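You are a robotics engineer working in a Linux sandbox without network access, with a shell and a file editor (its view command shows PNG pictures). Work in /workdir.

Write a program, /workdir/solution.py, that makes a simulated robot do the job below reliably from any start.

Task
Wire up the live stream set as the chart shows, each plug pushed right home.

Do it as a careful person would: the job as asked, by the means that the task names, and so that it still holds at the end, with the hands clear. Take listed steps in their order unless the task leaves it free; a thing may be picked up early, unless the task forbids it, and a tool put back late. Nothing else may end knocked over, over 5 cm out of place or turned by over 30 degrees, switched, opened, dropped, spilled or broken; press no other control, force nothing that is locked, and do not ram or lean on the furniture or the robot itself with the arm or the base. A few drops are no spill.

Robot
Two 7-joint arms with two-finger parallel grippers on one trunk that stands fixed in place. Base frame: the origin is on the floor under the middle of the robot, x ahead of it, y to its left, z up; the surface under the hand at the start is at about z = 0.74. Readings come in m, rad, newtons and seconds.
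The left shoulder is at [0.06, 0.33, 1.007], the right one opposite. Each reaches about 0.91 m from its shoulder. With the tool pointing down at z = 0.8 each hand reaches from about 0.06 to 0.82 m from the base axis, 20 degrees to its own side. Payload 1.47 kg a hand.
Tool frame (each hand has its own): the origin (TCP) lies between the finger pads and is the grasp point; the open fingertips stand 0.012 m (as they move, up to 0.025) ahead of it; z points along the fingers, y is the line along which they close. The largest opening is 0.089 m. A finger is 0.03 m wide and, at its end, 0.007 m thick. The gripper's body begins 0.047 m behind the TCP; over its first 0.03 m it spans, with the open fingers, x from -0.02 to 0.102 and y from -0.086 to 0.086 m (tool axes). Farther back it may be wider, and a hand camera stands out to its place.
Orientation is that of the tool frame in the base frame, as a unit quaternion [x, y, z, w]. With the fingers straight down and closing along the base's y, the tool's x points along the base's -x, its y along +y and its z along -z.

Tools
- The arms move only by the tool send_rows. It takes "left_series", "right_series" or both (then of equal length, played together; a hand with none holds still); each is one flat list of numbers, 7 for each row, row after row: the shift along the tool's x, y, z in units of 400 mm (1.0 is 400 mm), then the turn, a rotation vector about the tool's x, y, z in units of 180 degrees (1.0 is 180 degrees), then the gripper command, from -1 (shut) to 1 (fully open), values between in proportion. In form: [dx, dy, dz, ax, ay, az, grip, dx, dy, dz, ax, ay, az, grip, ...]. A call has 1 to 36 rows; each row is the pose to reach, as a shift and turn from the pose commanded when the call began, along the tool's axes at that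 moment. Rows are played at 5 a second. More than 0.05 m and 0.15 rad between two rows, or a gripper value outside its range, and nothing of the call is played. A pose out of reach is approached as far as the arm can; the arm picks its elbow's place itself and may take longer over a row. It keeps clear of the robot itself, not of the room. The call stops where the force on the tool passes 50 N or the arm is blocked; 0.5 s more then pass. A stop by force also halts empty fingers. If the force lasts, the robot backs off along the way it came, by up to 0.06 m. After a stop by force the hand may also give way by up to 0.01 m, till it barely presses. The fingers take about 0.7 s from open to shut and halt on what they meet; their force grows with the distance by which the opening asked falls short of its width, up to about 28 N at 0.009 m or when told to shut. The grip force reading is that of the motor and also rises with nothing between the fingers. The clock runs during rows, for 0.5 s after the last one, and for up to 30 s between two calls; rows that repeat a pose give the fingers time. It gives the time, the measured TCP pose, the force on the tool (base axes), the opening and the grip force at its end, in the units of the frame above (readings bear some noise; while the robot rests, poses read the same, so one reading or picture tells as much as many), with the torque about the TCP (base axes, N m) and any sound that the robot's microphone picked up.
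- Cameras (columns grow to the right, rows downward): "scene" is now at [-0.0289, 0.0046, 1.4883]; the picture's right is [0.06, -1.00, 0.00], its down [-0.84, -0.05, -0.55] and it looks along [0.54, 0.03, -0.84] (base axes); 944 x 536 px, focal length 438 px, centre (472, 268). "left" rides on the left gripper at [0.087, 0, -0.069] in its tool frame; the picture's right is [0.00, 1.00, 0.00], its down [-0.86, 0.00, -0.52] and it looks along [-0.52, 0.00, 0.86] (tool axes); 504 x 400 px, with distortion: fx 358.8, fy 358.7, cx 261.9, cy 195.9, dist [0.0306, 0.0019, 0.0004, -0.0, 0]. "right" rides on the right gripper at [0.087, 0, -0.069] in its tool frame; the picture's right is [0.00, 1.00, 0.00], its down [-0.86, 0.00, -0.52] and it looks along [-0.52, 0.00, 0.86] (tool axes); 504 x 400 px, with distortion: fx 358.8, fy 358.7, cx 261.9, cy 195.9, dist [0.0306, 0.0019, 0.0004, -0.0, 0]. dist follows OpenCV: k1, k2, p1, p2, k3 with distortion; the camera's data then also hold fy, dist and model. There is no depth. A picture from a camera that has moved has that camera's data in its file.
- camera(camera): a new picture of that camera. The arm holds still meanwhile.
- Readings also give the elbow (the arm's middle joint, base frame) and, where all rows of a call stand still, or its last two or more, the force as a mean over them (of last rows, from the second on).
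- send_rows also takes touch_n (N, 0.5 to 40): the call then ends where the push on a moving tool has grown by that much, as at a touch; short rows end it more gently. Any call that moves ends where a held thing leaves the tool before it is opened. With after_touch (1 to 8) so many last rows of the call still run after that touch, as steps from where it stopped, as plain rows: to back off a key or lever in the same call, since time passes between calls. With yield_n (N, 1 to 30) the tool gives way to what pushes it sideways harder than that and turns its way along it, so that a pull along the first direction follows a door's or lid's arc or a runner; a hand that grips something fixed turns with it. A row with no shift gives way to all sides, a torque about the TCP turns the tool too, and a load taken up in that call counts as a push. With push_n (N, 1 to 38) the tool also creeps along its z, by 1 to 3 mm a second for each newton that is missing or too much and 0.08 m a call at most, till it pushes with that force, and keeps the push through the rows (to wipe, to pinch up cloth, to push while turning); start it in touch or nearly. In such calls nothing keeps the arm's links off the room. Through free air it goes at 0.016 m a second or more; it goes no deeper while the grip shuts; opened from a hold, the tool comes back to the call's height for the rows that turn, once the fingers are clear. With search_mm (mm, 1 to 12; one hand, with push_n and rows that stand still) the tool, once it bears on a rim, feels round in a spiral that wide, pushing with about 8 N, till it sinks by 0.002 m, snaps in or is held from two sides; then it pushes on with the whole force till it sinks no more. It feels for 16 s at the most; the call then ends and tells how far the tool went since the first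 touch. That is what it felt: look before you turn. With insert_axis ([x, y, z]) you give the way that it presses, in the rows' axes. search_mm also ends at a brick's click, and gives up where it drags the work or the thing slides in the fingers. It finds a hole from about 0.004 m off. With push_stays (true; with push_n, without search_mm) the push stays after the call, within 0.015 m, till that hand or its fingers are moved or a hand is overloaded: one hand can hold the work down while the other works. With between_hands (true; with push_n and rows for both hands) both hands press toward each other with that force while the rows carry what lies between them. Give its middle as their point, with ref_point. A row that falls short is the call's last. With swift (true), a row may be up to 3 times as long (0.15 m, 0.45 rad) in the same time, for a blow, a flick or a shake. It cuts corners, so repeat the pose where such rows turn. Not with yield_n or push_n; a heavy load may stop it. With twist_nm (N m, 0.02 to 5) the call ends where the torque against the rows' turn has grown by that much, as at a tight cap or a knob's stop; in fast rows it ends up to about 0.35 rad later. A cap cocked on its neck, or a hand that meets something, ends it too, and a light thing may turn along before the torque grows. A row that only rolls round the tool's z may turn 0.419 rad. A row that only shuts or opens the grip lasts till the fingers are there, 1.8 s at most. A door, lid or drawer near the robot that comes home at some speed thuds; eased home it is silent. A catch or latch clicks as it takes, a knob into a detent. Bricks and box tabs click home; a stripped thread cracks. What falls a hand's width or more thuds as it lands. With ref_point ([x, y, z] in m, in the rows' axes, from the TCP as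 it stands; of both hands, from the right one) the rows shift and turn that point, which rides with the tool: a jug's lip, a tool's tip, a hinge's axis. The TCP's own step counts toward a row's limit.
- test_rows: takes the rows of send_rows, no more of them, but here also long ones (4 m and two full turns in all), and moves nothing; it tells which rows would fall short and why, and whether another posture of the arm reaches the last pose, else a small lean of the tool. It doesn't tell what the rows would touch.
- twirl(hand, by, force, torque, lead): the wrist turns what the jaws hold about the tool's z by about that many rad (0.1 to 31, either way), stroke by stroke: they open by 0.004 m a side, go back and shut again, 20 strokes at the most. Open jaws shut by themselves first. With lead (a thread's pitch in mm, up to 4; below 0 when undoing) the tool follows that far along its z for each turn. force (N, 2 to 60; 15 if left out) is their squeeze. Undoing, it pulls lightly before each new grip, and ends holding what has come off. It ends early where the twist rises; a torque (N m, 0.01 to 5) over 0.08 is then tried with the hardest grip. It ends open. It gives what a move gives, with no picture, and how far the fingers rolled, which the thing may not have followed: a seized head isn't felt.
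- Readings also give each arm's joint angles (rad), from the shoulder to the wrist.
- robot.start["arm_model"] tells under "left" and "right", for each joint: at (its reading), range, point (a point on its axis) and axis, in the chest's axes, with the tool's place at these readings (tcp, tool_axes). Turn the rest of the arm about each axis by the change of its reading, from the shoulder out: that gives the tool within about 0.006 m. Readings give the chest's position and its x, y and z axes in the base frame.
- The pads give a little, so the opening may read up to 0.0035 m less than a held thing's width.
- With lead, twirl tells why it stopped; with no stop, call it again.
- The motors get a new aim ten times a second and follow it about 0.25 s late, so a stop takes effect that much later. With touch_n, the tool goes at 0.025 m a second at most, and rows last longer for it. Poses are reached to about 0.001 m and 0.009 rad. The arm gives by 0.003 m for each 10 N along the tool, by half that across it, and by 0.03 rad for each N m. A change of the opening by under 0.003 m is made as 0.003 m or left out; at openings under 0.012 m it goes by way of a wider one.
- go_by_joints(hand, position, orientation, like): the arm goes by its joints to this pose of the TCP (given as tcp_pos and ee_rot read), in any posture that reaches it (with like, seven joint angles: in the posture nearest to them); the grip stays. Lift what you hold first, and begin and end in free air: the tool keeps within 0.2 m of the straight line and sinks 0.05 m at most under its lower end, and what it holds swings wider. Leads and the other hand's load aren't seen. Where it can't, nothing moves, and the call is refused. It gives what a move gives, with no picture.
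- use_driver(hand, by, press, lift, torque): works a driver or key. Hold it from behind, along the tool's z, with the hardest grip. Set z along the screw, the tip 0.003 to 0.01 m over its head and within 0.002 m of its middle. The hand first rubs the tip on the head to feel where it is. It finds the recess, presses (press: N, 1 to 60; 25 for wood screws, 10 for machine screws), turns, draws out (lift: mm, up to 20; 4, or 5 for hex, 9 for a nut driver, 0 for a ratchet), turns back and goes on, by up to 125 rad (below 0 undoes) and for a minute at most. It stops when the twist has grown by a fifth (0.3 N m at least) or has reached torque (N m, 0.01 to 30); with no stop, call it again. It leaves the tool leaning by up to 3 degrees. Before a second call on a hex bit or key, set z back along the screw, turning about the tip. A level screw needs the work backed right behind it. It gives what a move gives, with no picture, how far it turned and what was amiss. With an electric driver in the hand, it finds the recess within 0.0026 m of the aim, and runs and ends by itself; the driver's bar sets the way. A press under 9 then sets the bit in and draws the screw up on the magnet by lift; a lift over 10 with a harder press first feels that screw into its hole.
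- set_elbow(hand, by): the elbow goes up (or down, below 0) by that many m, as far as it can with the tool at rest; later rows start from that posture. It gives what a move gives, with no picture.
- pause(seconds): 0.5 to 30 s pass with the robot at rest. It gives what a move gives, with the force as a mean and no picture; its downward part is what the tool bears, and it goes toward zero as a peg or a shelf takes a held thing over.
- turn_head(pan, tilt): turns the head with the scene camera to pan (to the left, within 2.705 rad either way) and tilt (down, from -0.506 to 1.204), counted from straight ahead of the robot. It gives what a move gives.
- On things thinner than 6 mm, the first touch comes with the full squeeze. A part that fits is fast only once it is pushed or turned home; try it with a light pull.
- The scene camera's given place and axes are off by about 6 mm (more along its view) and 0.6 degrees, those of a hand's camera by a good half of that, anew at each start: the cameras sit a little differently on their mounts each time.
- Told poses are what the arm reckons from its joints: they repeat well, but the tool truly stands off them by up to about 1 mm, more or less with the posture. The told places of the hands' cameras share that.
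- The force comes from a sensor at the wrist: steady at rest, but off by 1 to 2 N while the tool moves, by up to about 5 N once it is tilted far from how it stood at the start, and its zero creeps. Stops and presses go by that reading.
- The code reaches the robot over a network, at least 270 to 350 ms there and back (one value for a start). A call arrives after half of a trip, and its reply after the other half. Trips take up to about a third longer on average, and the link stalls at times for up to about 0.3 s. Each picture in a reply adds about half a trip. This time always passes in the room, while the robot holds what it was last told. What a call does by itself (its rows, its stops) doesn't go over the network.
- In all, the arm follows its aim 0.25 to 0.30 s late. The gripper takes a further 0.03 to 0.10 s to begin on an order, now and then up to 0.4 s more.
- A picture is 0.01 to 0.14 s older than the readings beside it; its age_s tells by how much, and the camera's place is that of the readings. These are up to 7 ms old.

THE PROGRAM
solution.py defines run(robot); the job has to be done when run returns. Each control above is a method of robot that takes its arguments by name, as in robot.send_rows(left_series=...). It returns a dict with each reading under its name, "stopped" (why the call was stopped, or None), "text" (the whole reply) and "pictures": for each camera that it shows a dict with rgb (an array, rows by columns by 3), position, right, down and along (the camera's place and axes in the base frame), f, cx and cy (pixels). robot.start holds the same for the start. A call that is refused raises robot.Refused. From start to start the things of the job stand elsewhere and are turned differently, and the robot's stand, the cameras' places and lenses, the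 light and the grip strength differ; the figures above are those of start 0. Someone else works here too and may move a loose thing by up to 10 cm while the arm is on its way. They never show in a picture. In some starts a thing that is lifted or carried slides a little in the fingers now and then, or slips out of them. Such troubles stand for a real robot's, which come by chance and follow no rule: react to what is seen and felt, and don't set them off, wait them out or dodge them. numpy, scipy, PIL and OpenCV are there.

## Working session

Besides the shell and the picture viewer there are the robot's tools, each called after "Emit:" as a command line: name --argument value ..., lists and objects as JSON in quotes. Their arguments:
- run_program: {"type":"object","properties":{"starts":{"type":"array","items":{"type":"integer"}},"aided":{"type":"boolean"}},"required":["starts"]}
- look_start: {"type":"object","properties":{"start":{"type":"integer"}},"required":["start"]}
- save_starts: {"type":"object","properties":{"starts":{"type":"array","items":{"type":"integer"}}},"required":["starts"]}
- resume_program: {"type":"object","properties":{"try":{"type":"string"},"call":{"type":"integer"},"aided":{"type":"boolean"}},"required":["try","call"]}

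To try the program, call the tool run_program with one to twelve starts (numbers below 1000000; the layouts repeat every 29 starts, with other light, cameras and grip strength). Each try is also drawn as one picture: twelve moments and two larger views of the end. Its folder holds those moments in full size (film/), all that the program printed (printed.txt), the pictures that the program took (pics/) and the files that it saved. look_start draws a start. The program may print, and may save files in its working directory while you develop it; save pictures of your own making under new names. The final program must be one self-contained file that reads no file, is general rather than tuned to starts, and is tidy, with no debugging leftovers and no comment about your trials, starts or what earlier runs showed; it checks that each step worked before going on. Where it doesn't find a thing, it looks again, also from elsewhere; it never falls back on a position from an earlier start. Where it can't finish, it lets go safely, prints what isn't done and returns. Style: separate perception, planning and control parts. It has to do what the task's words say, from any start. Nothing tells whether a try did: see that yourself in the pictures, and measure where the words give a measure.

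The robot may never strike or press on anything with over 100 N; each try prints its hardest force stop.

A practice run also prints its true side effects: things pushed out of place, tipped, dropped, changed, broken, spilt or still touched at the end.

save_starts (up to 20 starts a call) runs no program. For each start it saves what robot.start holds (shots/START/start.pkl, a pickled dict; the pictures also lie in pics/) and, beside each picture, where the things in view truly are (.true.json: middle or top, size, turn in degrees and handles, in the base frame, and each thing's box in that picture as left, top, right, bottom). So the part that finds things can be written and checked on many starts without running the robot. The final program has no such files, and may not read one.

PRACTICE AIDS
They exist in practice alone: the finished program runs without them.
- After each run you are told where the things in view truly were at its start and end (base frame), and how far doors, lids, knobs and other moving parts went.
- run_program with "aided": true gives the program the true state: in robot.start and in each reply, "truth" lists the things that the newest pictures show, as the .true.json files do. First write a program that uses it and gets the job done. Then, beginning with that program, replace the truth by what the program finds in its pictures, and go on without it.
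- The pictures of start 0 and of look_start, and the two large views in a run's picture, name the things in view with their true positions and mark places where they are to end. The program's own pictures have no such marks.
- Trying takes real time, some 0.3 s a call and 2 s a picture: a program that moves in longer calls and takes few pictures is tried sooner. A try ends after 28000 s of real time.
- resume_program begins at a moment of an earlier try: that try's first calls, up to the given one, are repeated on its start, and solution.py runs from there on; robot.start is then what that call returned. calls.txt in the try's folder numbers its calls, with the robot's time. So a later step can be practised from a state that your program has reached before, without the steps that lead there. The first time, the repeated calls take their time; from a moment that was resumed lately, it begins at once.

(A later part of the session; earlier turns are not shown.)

```bash
cd /workdir; sed -n 420,723p src/p5_control.py
```

```text
            self.travel(arm, kept_clear(raised(grasp.hand_at(before)), self.obstacles), step=0.03)
            view, known = arm.look(), self.devices[link.device]
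            device = measure_device(view, known, 0.11)
            trace("  sight", dev(known), dev(device))
            if device is not None:
                self.devices[link.device] = device
                if np.hypot(device.x - known.x, device.y - known.y) < 0.015:
                    return view
        raise Setback("the socket isn't where it was seen")

    def check_hold(self, arm, link, grasp, view):
        expected = self.seated(link).at(arm.pose @ grasp.hold)
        held = measure_held(view, expected, 2.0)
        if held is None or abs(arm.opening - link.kind.width) > 1 * MM:
            raise Setback("the plug has slipped")
        slid, tipped = np.linalg.norm(held.middle - expected.middle), expected.pose.change_to(held.pose)[4]
        if slid > 3 * MM or abs(tipped) > 7 * DEG:
            raise Setback("the plug has slid in the fingers")

    def felt_gap(self, arm, link, grasp):
        return -self.seat(link).to_inner((arm.pose @ grasp.hold).pos)[0]

    def watch_gap(self, arm, link, grasp, reference):
        """Look how far the held plug is from home. The reference is a view and the device as it stood in it."""
        view, (earlier, device) = arm.look(), reference
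        leftward = device.seat(link.label).to_inner((arm.pose @ grasp.hold).pos)[1]
        creep = front_creep(earlier, view, device, link.label, leftward)
        if creep is not None:
            device = replace(device, x=device.x + creep[0], y=device.y + creep[1])
        else:
            device, _ = refine_front(view, self.devices[link.device], (4 * MM, 2.5 * MM), 1 * DEG)
        self.devices[link.device] = device or self.devices[link.device]
        felt = self.felt_gap(arm, link, grasp)
        seen = measure_gap(view, self.seated(link), felt, 0.2)
        trace("  watch creep", creep is not None and mm(creep[:2]), dev(device), "felt", mm(felt), "seen", seen and mm(seen), "snap", arm.snapped)
        return felt if seen is None else seen

    def push(self, arm, link, grasp, effort, force, advance, swings):
        bearing = effort.bearing * (0.75 if link.kind.is_round else 1.0)      # a round plug rolls up the pads
        load = arm.shift_for(force * self.seat(link).axes[:, 0] - bearing * UP)
        poses = stroke(link.kind, arm.aim @ grasp.hold, load, advance, swings, effort.rocking)
        if arm.play([grasp.hand_at(pose) for pose in poses]):
            raise Setback("the push was stopped")

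    def work_in(self, arm, link, grasp, reference, effort, gap):
        """Rock and push the held plug on till it snaps home or sticks, or something gives way. Returns the gap left."""
        start, height, level = self.seat(link).pos, arm.pose.pos[2], 0
        progress = 4 * MM if link.kind.is_round and effort is GENTLE else 1 * MM
        for _ in range(10):
            advance = np.clip(progress, 0.0, max(gap, 0.0)) + 0.8 * MM
            self.push(arm, link, grasp, effort, effort.forces[level], advance, 3)
            if arm.snapped:
                self.push(arm, link, grasp, effort, min(np.linalg.norm(arm.load), effort.forces[0]), 0.8 * MM, 1)
            before, gap = gap, self.watch_gap(arm, link, grasp, reference)
            progress = before - gap
            level += progress < 0.5 * MM
            gave_way = np.linalg.norm(self.seat(link).pos - start) > effort.creep or arm.pose.pos[2] < height - 3 * MM
            if arm.snapped or level == len(effort.forces) or gave_way or gap < -2.5 * MM:
                break
        if arm.snapped or (effort is STEADIED and level == len(effort.forces) and gap < 1.5 * MM):
            self.felt_home.add(link)
        return gap

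    def steadying_plans(self, arm, link, grasp, gap):
        """How far to roll the held plug away from the other hand, and the way on which that can get onto the device."""
        helper, device = self.other(arm), self.devices[link.device]
        for roll in np.array((0.45, 0.25, 0.0) if link.kind.is_round else (0.0,)) * SIDE[helper.name]:
            home = self.seat(link).rolled(roll)
            pushed = (home.ahead(-gap), *rocked_poses(link.kind, home, STEADIED.rocking))
            poses = [grasp.hand_at(pose) for pose in pushed]
            room = min(clearance(pose, link.kind.width, self.neighbours(link)) for pose in poses)
            if (roll == 0 or room > 5 * MM) and arm.can_reach(poses):
                taken = np.vstack([pose.to_outer(hand_points(link.kind.width)) for pose in poses])
                ways = steadying_ways(helper.name, helper.aim, device, link.label, self.obstacles, taken)
                for way in islice(ways, 20):
                    if helper.can_reach([*interpolate(helper.name, way, 0.08, 0.25), way[-1].shifted(-0.015 * UP)]):
                        trace_hold(link, helper, device, roll, way[-1], taken)
                        yield roll, way

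    def roll_plug(self, arm, grasp, angle):
        if angle:
            plug = arm.aim @ grasp.hold
            arm.play([grasp.hand_at(plug.rolled(part)) for part in np.linspace(0.0, angle, 6)])

    def steady(self, helper, way):
        """Set a hand's shut fingers on a device and press it onto the table. Tells whether that worked."""
        _, ready, beside, hover, pose = way
        helper.move(ready, opening=0.0, settle=2)
        touched = helper.feel_through(beside, hover, force=8, step=0.02)
        if touched or np.linalg.norm(helper.pose.pos - hover.pos) > 4 * MM:
            return False
        helper.free_force = helper.force
        helper.feel_through(pose.shifted(-8 * MM * UP), force=4)
        trace("  steady touch", mm(helper.pose.pos - pose.pos))
        return abs(helper.pose.pos[2] - pose.pos[2]) < 6 * MM and helper.press_down(STEADYING_FORCE)

    def leave_device(self, helper, way):
        """Go back along a way, from the place on it that the hand is nearest to."""
        helper.relax()
        nearest = min(range(len(way) - 1), key=lambda index: np.linalg.norm(way[index].pos - helper.pose.pos))
        helper.move(way[nearest], step=0.01, settle=0)
        if nearest:
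            helper.move(*way[nearest - 1::-1], step=0.03, settle=0)

    def work_steadied(self, arm, link, grasp, gap):
        """Push the held plug on while the other hand holds its device. Returns the gap left, or None if it can't."""
        helper = self.other(arm)
        helper.swing_to(waiting_pose(helper.name, self.devices[link.device], self.obstacles), REACHING_POSTURE)
        for roll, way in islice(self.steadying_plans(arm, link, grasp, gap), 3):
            self.roll_plug(arm, grasp, roll)
            try:
                if self.steady(helper, way):
                    return self.work_in(arm, link, grasp, (arm.look(), self.devices[link.device]), STEADIED, gap)
            finally:
                arm.relax()
                self.leave_device(helper, way)
                self.roll_plug(arm, grasp, -roll)
        return None

    def work_home(self, arm, link, grasp, earlier):
        """Push the held plug home, if need be while the other hand holds its device. Returns the gap that is left."""
        reference = earlier, self.devices[link.device]
        gap = self.work_in(arm, link, grasp, reference, GENTLE, self.felt_gap(arm, link, grasp))
        if link in self.felt_home or not has_entered(link.kind, gap):
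            return gap
        trace("  DOWN")
        gap = self.work_in(arm, link, grasp, reference, BEARING_DOWN, gap)
        if link in self.felt_home:
            return gap
        arm.relax()
        grasp = replace(grasp, hold=arm.pose.inverse() @ self.seat(link).ahead(-gap))
        left = self.work_steadied(arm, link, grasp, gap)
        self.park(self.other(arm))
        return self.work_in(arm, link, grasp, reference, UNSTEADIED, gap) if left is None else left

    def plug_in(self, arm, link, grasp):
        kind, sighted = link.kind, None
        for offset in AIM_OFFSETS:
            way = []
            if sighted is None or np.linalg.norm(self.seat(link).pos - sighted) > 2 * MM:
                self.check_hold(arm, link, grasp, self.sight_socket(arm, link, grasp))
                sighted = self.seat(link).pos
                way.append(raised(grasp.hand_at(self.seat(link).ahead(-kind.pin_length - 13 * MM))))
            far, near, close, home = (grasp.hand_at(self.seat(link).ahead(-gap, *offset))
                                      for gap in (*(kind.pin_length + np.array([13, 6, 3]) * MM), 0.0))
            arm.move(*way, far, near, step=0.02, settle=2)
            view = arm.look()
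            self.check_hold(arm, link, grasp, view)
            arm.snapped = False
            arm.feel_through(close, home, force=6)
            if abs(arm.opening - kind.width) > 1.5 * MM:
                raise Setback("the plug has slipped")
            gap = self.felt_gap(arm, link, grasp)
            trace("  touch", mm(offset), "depth", mm(kind.pin_length - gap), "at", mm(self.seat(link).to_inner((arm.pose @ grasp.hold).pos)))
            if has_entered(kind, gap) or kind is USB_C:
                gap = self.work_home(arm, link, grasp, view)
            if link in self.felt_home or stays_in(kind, gap):
                self.gaps[link] = 0.0 if link in self.felt_home else max(gap, HOME_GAP)
                self.let_go(arm)
                return
            arm.move(far, step=5 * MM, settle=0)
        raise Setback("the plug doesn't find the socket")

    def lay_aside(self, arm, link, grasp):
        """Put a plug that is still in the fingers back on the table."""
        if arm.opening > 6 * MM:
            arm.move(arm.aim.shifted(-0.015 * heading(arm.aim.yaw)), step=5 * MM, settle=0)
            places = resting_places(self.scene, self.seated(link), grasp, self.seat(link), self.obstacles)
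            self.put_down(arm, grasp, places[0] if places else grasp.pose @ grasp.hold)

    def connect(self, link, rough):
        """Take a loose plug to its socket."""
        looker = self.arms[hand_for(self.seat(link).pos + rough.middle)]
        views, plug, measured = self.examine(looker, rough)
        if plug.kind is not link.kind:
            link = next(other for other in self.empty_links(link.lead) if other.kind is plug.kind)
        cords, unclear = cord_tops(views, plug, 0.06), not measured or self.doubt(rough) % 3 == 2
        plan = None if unclear else self.plan_firm_grasp(link, plug, cords)
        if plan is None:
            self.lay_out(looker, link, plug, views, unclear)
            raise Setback("the plug had to be laid out first")
        arm, grasp = plan
        trace_grasp(link, arm, plug, grasp, None, cords)
        grasp = self.pick_up(arm, plug, grasp)
        try:
            self.plug_in(arm, link, grasp)
        except Setback:
            self.lay_aside(arm, link, grasp)
            raise

    # ---- Checking

    def inspect(self, link):
        """Look how far a plug is in its socket, and note it."""
        for distance, left in ((0.03, 0.0), (0.04, 0.04), (0.04, -0.04)):
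            seat = self.seat(link)
            pose = front_look_pose(seat.ahead(0.0, left).pos, seat.yaw, distance, self.obstacles)
            view = self.look_from(self.arms[hand_for(seat.pos)], pose)
            device = measure_device(view, self.devices[link.device], 0.03)
            trace("inspect", link, dev(self.devices[link.device]), dev(device))
            if device is None:
                continue
            self.devices[link.device] = device
            gaps = (measure_gap(view, self.seated(link), expected, 0.38)
                    for expected in (self.gaps[link], *np.arange(0.0, link.kind.pin_length, 4 * MM)))
            gap = next((gap for gap in gaps if gap is not None), None)
            if gap is not None:
                self.gaps[link] = max(gap, 0.0)
                if gap > LOOSENED_GAP:
                    self.felt_home.discard(link)
                return
        if device is None:
            raise Setback("the socket can't be seen")
        del self.gaps[link]
        self.felt_home.discard(link)

    def press_again(self, link):
        """Grip a plug that is partly in its socket, and work it home."""
        self.inspect(link)
        if self.gaps.get(link, 0.0) < HOME_GAP:
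            return
        arm, plug = self.arms_for(link)[0], self.seat(link).ahead(-self.gaps[link])
        for lean in LEANS:
            grasp = socket_grasp(link.kind, plug, lean)
            if arm.can_reach([grasp.hand_at(pose) for pose in rocked_poses(link.kind, self.seat(link))]):
                break
        self.close_on(arm, grasp)
        arm.snapped = False
        self.gaps[link] = max(self.work_home(arm, link, grasp, arm.look()), HOME_GAP)
        self.let_go(arm)

    # ---- The whole job

    def attempt(self, links, action, *arguments):
        """Do a step for some links and return its result. After a setback, count it and free the hands."""
        try:
            return action(*arguments)
        except (Setback, self.robot.Refused) as setback:
            trace("SETBACK", [str(link) for link in links], setback)
            self.setbacks.update(links)
            self.free_hands()
        return None

    def free_hands(self):
        for arm in self.arms.values():
            if arm.pose.pos[2] < TRAVEL_Z - 5 * MM or arm.asked_opening == 0.0:
                self.let_go(arm)
            if arm.asked_opening < MAX_OPENING:
                self.withdraw(arm)

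    def step(self, links):
        """Bring one of these links nearer to being made."""
        started = [link for link in links if link in self.gaps]
        if started:
            self.setbacks[started[0]] += 3
            self.attempt([], self.press_again, started[0])
            return
        choice = self.attempt(links, self.choose_plug, links)
        if choice is not None:
            link, plug = choice
            trace("NEXT", link)
            self.attempt([link], self.connect, link, plug)
            self.doubts.append(plug)

    def prepare(self):
        self.robot.turn_head(pan=0.0, tilt=0.9)
        for arm in self.arms.values():
            arm.move(level_hand([0.38, 0.30 * SIDE[arm.name], 0.98]), settle=0)
        for arm in self.arms.values():
            arm.calibrate()
        self.look_at_scene()
        self.survey(DEVICES)

    def stand_clear(self):
        self.free_hands()
        for arm in self.arms.values():
            self.park(arm)

    def do(self):
        self.prepare()
        checked = False
        while True:
            links = [link for link in self.unfinished() if self.setbacks[link] < MAX_SETBACKS]
            if links:
                self.step(links)
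                checked = False
            elif checked:
                return
            else:
                self.attempt([], self.look_round)
                for link in sorted(self.gaps, key=lambda link: -self.seat(link).pos[1]):
                    self.attempt([link], self.inspect, link)
                checked = True


def run(robot):
    job = Job(robot)
    for stage in (job.do, job.stand_clear):
        try:
            stage()
        except (Setback, robot.Refused) as trouble:
            print("Stopped:", trouble)
    for link in job.unfinished():
        print("Not done:", link)
```

```bash
cd /workdir; cat src/p0_models.py src/p1_camera.py
```

```text
"""Wire up the live stream set as its chart shows, each plug pushed right home.

The file has four parts: models (what the things look like), perception
(pictures in, poses out), planning (geometry only) and control (robot moves).
Lengths are in metres and angles in radians unless a name says otherwise.
"""
from collections import Counter
from contextlib import suppress
from dataclasses import dataclass, replace
from functools import cached_property, lru_cache
from itertools import islice, permutations, product

import cv2
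import numpy as np
from PIL import Image, ImageDraw, ImageFont
from scipy.ndimage import map_coordinates
from scipy.optimize import least_squares
from scipy.spatial import KDTree
from scipy.spatial.transform import Rotation

# =============================================================================
# Models
# =============================================================================

MM = 1e-3
DEG = np.pi / 180
UP = np.array([0.0, 0.0, 1.0])
TABLE_Z = 0.74
HANDS = ("left", "right")
SIDE = {"left": 1.0, "right": -1.0}
SHOULDER = {hand: np.array([0.06, 0.33 * side, 1.007]) for hand, side in SIDE.items()}

MAX_OPENING = 0.089
FINGER_LENGTH = 0.025        # from the TCP to the tips of nearly shut fingers
FINGER_WIDTH = 0.030
FINGER_THICKNESS = 0.007
FINGER_END = {0.089: 9.63 * MM, 0.040: 21.51 * MM, 0.015: 22.5 * MM}   # as seen, along tool z, by opening
# A finger and its linkage as boxes, in mm: across its width, out from its pad, back from its end.
FINGER_BOXES = (((-16, 16), (0, 7.5), (0, 40)), ((-8, 8), (0, 14.5), (11, 50)),
                ((-8, 9), (4, 23), (46, 60)), ((-8, 8), (6, 34), (60, 80)))
# The outline of a finger's linkage, as its camera sees it; measured in the same way.
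LINKAGE_OUTLINE = ((9, 6, 33), (9, 16, 34), (9, 19, 39), (9, 26, 50), (9, 6, 50))


@dataclass(frozen=True)
class PlugKind:
    """A plug's shape. Its frame sits at the shoulder, x along the pin, z up."""
    name: str
    length: float
    width: float
    height: float
    rounding: float
    pin_length: float
    pin_width: float
    pin_height: float

    @property
    def is_round(self):
        return self.width == self.height


JACK = PlugKind("jack", *np.array([35.0, 15.0, 15.0, 0.2, 30.0, 6.35, 6.35]) * MM)
MINI_JACK = PlugKind("mini jack", *np.array([27.3, 12.0, 12.0, 0.2, 14.0, 3.5, 3.5]) * MM)
BARREL = PlugKind("barrel", *np.array([29.0, 13.0, 13.0, 0.2, 9.5, 5.5, 5.5]) * MM)
USB_A = PlugKind("USB-A", *np.array([31.6, 18.0, 10.2, 2.4, 8.0, 12.0, 4.5]) * MM)
USB_C = PlugKind("USB-C", *np.array([27.4, 14.0, 9.6, 2.3, 6.0, 8.3, 2.5]) * MM)
SLEEVE_LENGTH = 11 * MM      # strain relief behind a plug's body
SLEEVE_RADII = (4.1 * MM, 2.9 * MM)
CORD_WIDTH, CORD_LENGTH = 4 * MM, 0.38
LEAD_COLOURS = {"purple": (0.71, 0.50, 1.0), "red": (1.0, 0.34, 0.31), "green": (0.45, 1.0, 0.63),
                "blue": (0.30, 0.54, 1.0), "yellow": (1.0, 0.84, 0.22)}


@dataclass(frozen=True)
class Socket:
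    label: str
    kind: PlugKind
    offset: float            # to the right of the front's middle
    label_size: tuple        # width and height of its lettering, in mm


@dataclass(frozen=True)
class DeviceKind:
    name: str
    width: float
    depth: float
    fittings: tuple          # what stands on its base: from and to how far behind the front, width, height
    name_width_mm: float
    colour: tuple            # of the front, relative to the table top
    sockets: tuple

    def socket(self, label):
        return next(s for s in self.sockets if s.label == label)


DEVICES = {d.name: d for d in (
    DeviceKind("microphone", 0.100, 0.11, ((0.04, 0.11, 0.06, 0.25),), 72.6, (0.98, 0.77, 0.76), (
        Socket("OUT", JACK, 0.0, (26.7, 8.9)),)),
    DeviceKind("mixer", 0.185, 0.12, ((0.019, 0.044, 0.154, 0.07), (0.064, 0.082, 0.14, 0.082)),
               33.6, (0.25, 0.25, 0.26), (
        Socket("MIC", JACK, -66 * MM, (22.3, 9.1)),
        Socket("EAR", MINI_JACK, -22 * MM, (26.0, 9.1)),
        Socket("POWER", USB_C, 22 * MM, (33.1, 6.7)),
        Socket("LIVE", MINI_JACK, 66 * MM, (27.5, 9.1)))),
    DeviceKind("charger", 0.145, 0.12, (), 53.4, (0.71, 0.72, 0.75), (
        Socket("SOUND", USB_A, -46 * MM, (34.6, 7.0)),
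        Socket("PHONE", USB_A, 0.0, (33.8, 7.0)),
        Socket("LAMP", BARREL, 46 * MM, (33.7, 8.5)))),
    DeviceKind("phone dock", 0.110, 0.12, ((0.06, 0.12, 0.08, 0.21),), 72.3, (0.86, 0.84, 0.83), (
        Socket("AUDIO", MINI_JACK, -24 * MM, (34.7, 7.7)),
        Socket("POWER", USB_C, 24 * MM, (33.1, 6.7)))),
    DeviceKind("ring light", 0.110, 0.13, ((0.04, 0.13, 0.20, 0.38),), 61.1, (0.48, 0.71, 0.70), (
        Socket("POWER", BARREL, 0.0, (33.1, 6.7)),)),
)}
FRONT_BOTTOM, FRONT_TOP = 5.2 * MM, 65 * MM      # heights above the table
NAME_HEIGHT, SOCKET_HEIGHT, LABEL_HEIGHT = 12.6 * MM, 34 * MM, 53.8 * MM
PLATE_SIZE = (22.4 * MM, 17 * MM)
HOLE_MARGIN = 0.6 * MM


@dataclass(frozen=True)
class Link:
    """One end of a lead, and the socket that it belongs in."""
    lead: str
    device: str
    label: str

    @property
    def kind(self):
        return DEVICES[self.device].socket(self.label).kind

    @property
    def mate(self):
        """The link at the lead's other end."""
        return next(other for other in CHART if other.lead == self.lead and other != self)

    def __str__(self):
        return f"{self.lead} lead to {self.device} {self.label}"


# The chart. Short spans and inner ends come first, so that the wiring stays out of the hands' way.
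CHART = (Link("purple", "mixer", "MIC"), Link("purple", "microphone", "OUT"),
         Link("red", "charger", "SOUND"), Link("red", "mixer", "POWER"),
         Link("blue", "charger", "PHONE"), Link("blue", "phone dock", "POWER"),
         Link("yellow", "charger", "LAMP"), Link("yellow", "ring light", "POWER"),
         Link("green", "mixer", "LIVE"), Link("green", "phone dock", "AUDIO"))


def unit(vector):
    return vector / np.linalg.norm(vector, axis=-1, keepdims=True)


def wrap(angle):
    return (angle + np.pi) % (2 * np.pi) - np.pi


def heading(yaw):
    return np.array([np.cos(yaw), np.sin(yaw), 0.0])


def turn(yaw=0.0, pitch=0.0, roll=0.0):
    """Rotation matrix; a positive pitch dips the x axis."""
    return Rotation.from_euler("ZYX", [yaw, pitch, roll]).as_matrix()


def box_corners(*ranges):
    return np.stack(np.meshgrid(*ranges), axis=-1).reshape(-1, 3)


def box_points(ranges, counts):
    """A grid of points that fills a box, with so many along each axis."""
    return box_corners(*(np.linspace(*ends, count) for ends, count in zip(ranges, counts)))


@dataclass(frozen=True, eq=False)
class Pose:
    """A frame: its origin and its axes (the columns)."""
    pos: np.ndarray
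    axes: np.ndarray

    def __matmul__(self, other):
        return Pose(self.to_outer(other.pos), self.axes @ other.axes)

    def inverse(self):
        return Pose(-self.pos @ self.axes, self.axes.T)

    def to_outer(self, points):
        return self.pos + np.asarray(points) @ self.axes.T

    def to_inner(self, points):
        return (np.asarray(points) - self.pos) @ self.axes

    def shifted(self, step):
        return Pose(self.pos + step, self.axes)

    def ahead(self, distance, left=0.0, up=0.0):
        return Pose(self.to_outer([distance, left, up]), self.axes)

    def nudged(self, change):
        """Shifted and turned by six numbers along its own axes."""
        return self @ Pose(np.asarray(change[:3], float), Rotation.from_rotvec(change[3:]).as_matrix())

    def rolled(self, angle):
        return self.nudged([0.0, 0.0, 0.0, angle, 0.0, 0.0])

    def change_to(self, other):
        """The six numbers that nudge this pose onto the other."""
        return np.r_[self.to_inner(other.pos), Rotation.from_matrix(self.axes.T @ other.axes).as_rotvec()]

    @property
    def yaw(self):
        return float(np.arctan2(self.axes[1, 0], self.axes[0, 0]))


@dataclass(frozen=True, eq=False)
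class Device:
    """A device on the table: the middle of its front and the way into it."""
    kind: DeviceKind
    x: float
    y: float
    yaw: float

    def front_point(self, right, height):
        right, height = np.broadcast_arrays(right, height)
        return (np.array([self.x, self.y, TABLE_Z]) + right[..., None] * heading(self.yaw - np.pi / 2)
                + height[..., None] * UP)

    def seat(self, label):
        """The pose of a plug that is right home in this socket."""
        return Pose(self.front_point(self.kind.socket(label).offset, SOCKET_HEIGHT), turn(self.yaw))

    def moved(self, ahead, left):
        return Device(self.kind, *self.frame.ahead(ahead, left).pos[:2], self.yaw)

    @cached_property
    def frame(self):
        return Pose(self.front_point(0.0, 0.0), turn(self.yaw))

    @cached_property
    def boxes(self):
        """The base and then its fittings, each as its lowest and highest corner in the device's frame."""
        parts = ((0.0, self.kind.depth, self.kind.width, FRONT_TOP), *self.kind.fittings)
        return np.array([[(near, -width / 2, 0.0), (far, width / 2, height)] for near, far, width, height in parts])

    def distance(self, points):
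        """How far the nearest of some points is from the device."""
        local = self.frame.to_inner(points)
        return min(np.linalg.norm(local - np.clip(local, low, high), axis=-1).min() for low, high in self.boxes)


# =============================================================================
# Perception: cameras
# =============================================================================

def told_camera_pose(picture):
    axes = np.array([picture["right"], picture["down"], picture["along"]], float).T
    return Pose(np.array(picture["position"], float), Rotation.from_matrix(axes).as_matrix())


def table_grid(middle, reach, step, z):
    """A level grid of points, its rows along x and its columns along y."""
    x, y = (middle[i] + np.arange(-int(reach[i] / step), int(reach[i] / step) + 1) * step for i in (0, 1))
    return np.stack(np.broadcast_arrays(x[:, None], y[None], z), axis=-1)


def table_white(picture):
    """The colour of the table top, from the strip in front of the devices."""
    view = View(picture, told_camera_pose(picture), np.float32(1.0))
    strip = table_grid((0.46, 0.0), (0.07, 0.45), 4 * MM, TABLE_Z)
    colours = view.sample(view.rgb, strip)[view.sees(view.project(strip))]
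    level = colours.mean(axis=1)
    return np.median(colours[level >= np.median(level)], axis=0)


class View:
    """A picture, in colours relative to the table top, with the lens and the pose of its camera."""

    def __init__(self, picture, pose, white):
        self.rgb = np.asarray(picture["rgb"], np.float32) / white
        self.grey = self.rgb.mean(axis=2)
        self.pose = pose
        self.focal = np.array([picture["f"], picture.get("fy", picture["f"])], float)
        self.centre = np.array([picture["cx"], picture["cy"]], float)
        self.distortion = np.array(picture.get("dist", np.zeros(5)), float)
        self.unhidden = np.ones(self.grey.shape, np.float32)

    @cached_property
    def tint(self):
        """For each lead, how much of its hue each pixel holds."""
        chroma = self.rgb - self.grey[..., None]
        strength = (chroma ** 2).sum(axis=2)
        tints = {}
        for lead, colour in LEAD_COLOURS.items():
            own = np.float32(colour / np.mean(colour) - 1)
            along = chroma @ unit(own)
            tints[lead] = np.maximum(along - np.sqrt(np.maximum(strength - along ** 2, 0)), 0) / np.linalg.norm(own)
        return tints

    @cached_property
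    def cover(self):
        """For each lead, the share of each pixel that it covers, whatever the shade."""
        return {lead: tint / (self.grey + np.float32(0.02)) for lead, tint in self.tint.items()}

    @cached_property
    def uncovered(self):
        return cv2.erode(self.unhidden * (self.any_lead() < 0.45), np.ones((3, 3)))

    def any_lead(self, but=None):
        return np.max([cover for lead, cover in self.cover.items() if lead != but], axis=0)

    def hide(self, corners, hidden=True):
        """Mark what lies behind a convex shape as hidden, or as not hidden after all."""
        pixels = np.clip(self.project(corners), -2000, 2000).round().astype(np.int32)
        cv2.fillConvexPoly(self.unhidden, cv2.convexHull(pixels), float(not hidden))

    def hide_device(self, device, margin):
        for low, high in device.boxes:
            self.hide(device.frame.to_outer(box_corners(*zip(low - margin, high + margin))))

    def hide_fingers(self, tool, opening):
        end = np.interp(-opening, -np.array(list(FINGER_END)), list(FINGER_END.values()))
        for corners, side in product((LINKAGE_OUTLINE, *(box_corners(*box) for box in FINGER_BOXES)), (1, -1)):
            self.hide(tool.to_outer(np.multiply(corners, [1, side, -1]) * MM + [0, side * opening / 2, end]))

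    def project(self, points, pose=None):
        local = (pose or self.pose).to_inner(points)
        depth = np.maximum(local[..., 2], 1e-3)
        x, y = local[..., 0] / depth, local[..., 1] / depth
        k1, k2, p1, p2, k3 = self.distortion
        r2 = x * x + y * y
        gain = 1 + r2 * (k1 + r2 * (k2 + r2 * k3))
        bent = np.stack([x * gain + 2 * p1 * x * y + p2 * (r2 + 2 * x * x),
                         y * gain + 2 * p2 * x * y + p1 * (r2 + 2 * y * y)], axis=-1)
        return bent * self.focal + self.centre

    def sees(self, pixels, margin=2):
        rows, columns = self.grey.shape
        return np.all((pixels >= margin) & (pixels < [columns - margin, rows - margin]), axis=-1)

    def sample(self, image, points):
        """The image's values at a grid of points in space."""
        pixels = np.clip(self.project(points), -9, 9999).astype(np.float32)
        return cv2.remap(image, pixels, None, cv2.INTER_LINEAR)

    def at_height(self, point, z):
        """Where the sight line through a point meets the level z."""
        ray = point - self.pose.pos
        return self.pose.pos + ray * (z - self.pose.pos[2]) / ray[..., 2:]


def read_pixels(image, pixels):
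    return map_coordinates(image, [pixels[..., 1], pixels[..., 0]], order=1, mode="nearest")


def find_edges(image, pixels, normals, reach):
    """Along each normal, the place where the image rises most, and by how much per pixel."""
    steps = np.arange(-reach, reach + 0.01, 0.5)
    profiles = read_pixels(image, pixels[:, None] + steps[:, None] * normals[:, None])
    slopes = profiles[:, 2:] - profiles[:, :-2]
    rise = slopes.max(axis=1)
    peak = steps[1:-1][slopes.argmax(axis=1)]
    weights = np.maximum(slopes - 0.5 * rise[:, None], 1e-9) * (abs(steps[1:-1] - peak[:, None]) <= 1.5)
    offset = weights @ steps[1:-1] / weights.sum(axis=1)
    return pixels + offset[:, None] * normals, rise


def finger_edges(opening):
    """Points on the fingers' straight outlines in the tool frame, and points just further along them."""
    end = FINGER_END[min(FINGER_END, key=lambda known: abs(known - opening))]
    edges = (((-11, 0.26, -1.42), (11, 0.26, -1.42), 8),        # mm: x, out from the pad, back from the end
             ((-15.24, 0.26, 26), (-15.24, 0.26, 4), 8),
             ((15.55, 3, 0), (15.55, 5.5, 0), 4),
             ((15.55, 7.02, 3), (15.55, 7.02, 11), 6),
             ((7.48, 14.01, 12), (7.48, 14.01, 23), 6))
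    points = np.vstack([np.linspace(a, b, count) for a, b, count in edges])
    along = np.vstack([np.tile(unit(np.subtract(b, a)), (count, 1)) for a, b, count in edges])

    def both_fingers(side_step):
        mirrored = [(points + side * side_step * along) * MM * [1, side, -1] + [0, side * opening / 2, end]
                    for side in (1, -1)]
        return np.vstack(mirrored)
    return both_fingers(0.0), both_fingers(0.5)


def calibrate_mount(shots, told_mount):
    """The true pose of a hand camera in the tool frame, from the outlines of the fingers.

    shots holds (picture, opening) pairs. Returns None if the outlines aren't seen clearly.
    """
    scenes = []
    for picture, opening in shots:
        view = View(picture, told_mount, np.float32(1.0))
        points, further = finger_edges(opening)
        tangent = unit(view.project(further) - view.project(points))
        image = cv2.GaussianBlur(view.grey, (0, 0), 0.7)
        scenes.append((view, image, points, tangent[:, ::-1] * [1, -1]))

    grid = np.arange(-14, 14.1, 1.0) * MM
    shifts = np.stack(np.meshgrid(grid, grid, grid), axis=-1).reshape(-1, 3)
    contrast = np.zeros(len(shifts))
    for view, image, points, outward in scenes:
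        pixels = view.project(points - shifts[:, None])
        levels = np.log(image + 8)
        step = read_pixels(levels, pixels + 3 * outward) - read_pixels(levels, pixels - 3 * outward)
        contrast += np.clip(step, -0.5, 0.9).sum(axis=1)
    change = np.r_[shifts[contrast.argmax()] @ told_mount.axes, 0, 0, 0]

    spread = np.r_[[5 * MM] * 3, [0.3 * DEG] * 3]
    for reach in (6, 4, 3):
        found = [find_edges(image, view.project(points, told_mount.nudged(change)), outward, reach)
                 for view, image, points, outward in scenes]

        def misses(trial):
            pose = told_mount.nudged(trial)
            return np.concatenate([((view.project(points, pose) - edges) * outward).sum(axis=1)[rise > 8]
                                   for (view, _, points, outward), (edges, rise) in zip(scenes, found)])
        change = robust_fit(misses, change, spread, noise=0.35)
    fitting = np.sum(abs(misses(change)) < 0.8) / sum(len(scene[2]) for scene in scenes)
    return told_mount.nudged(change) if fitting > 0.7 else None


def robust_fit(misses, start, spread, noise, expected=0.0):
    """Least squares that discounts outliers and draws the unknowns toward what is expected."""
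    def terms(trial):
        scaled = misses(trial) / noise
        return np.r_[np.sign(scaled) * np.sqrt(2 * np.log1p(scaled ** 2 / 2)), (trial - expected) / spread]
    return least_squares(terms, start, x_scale=spread, max_nfev=40).x
```

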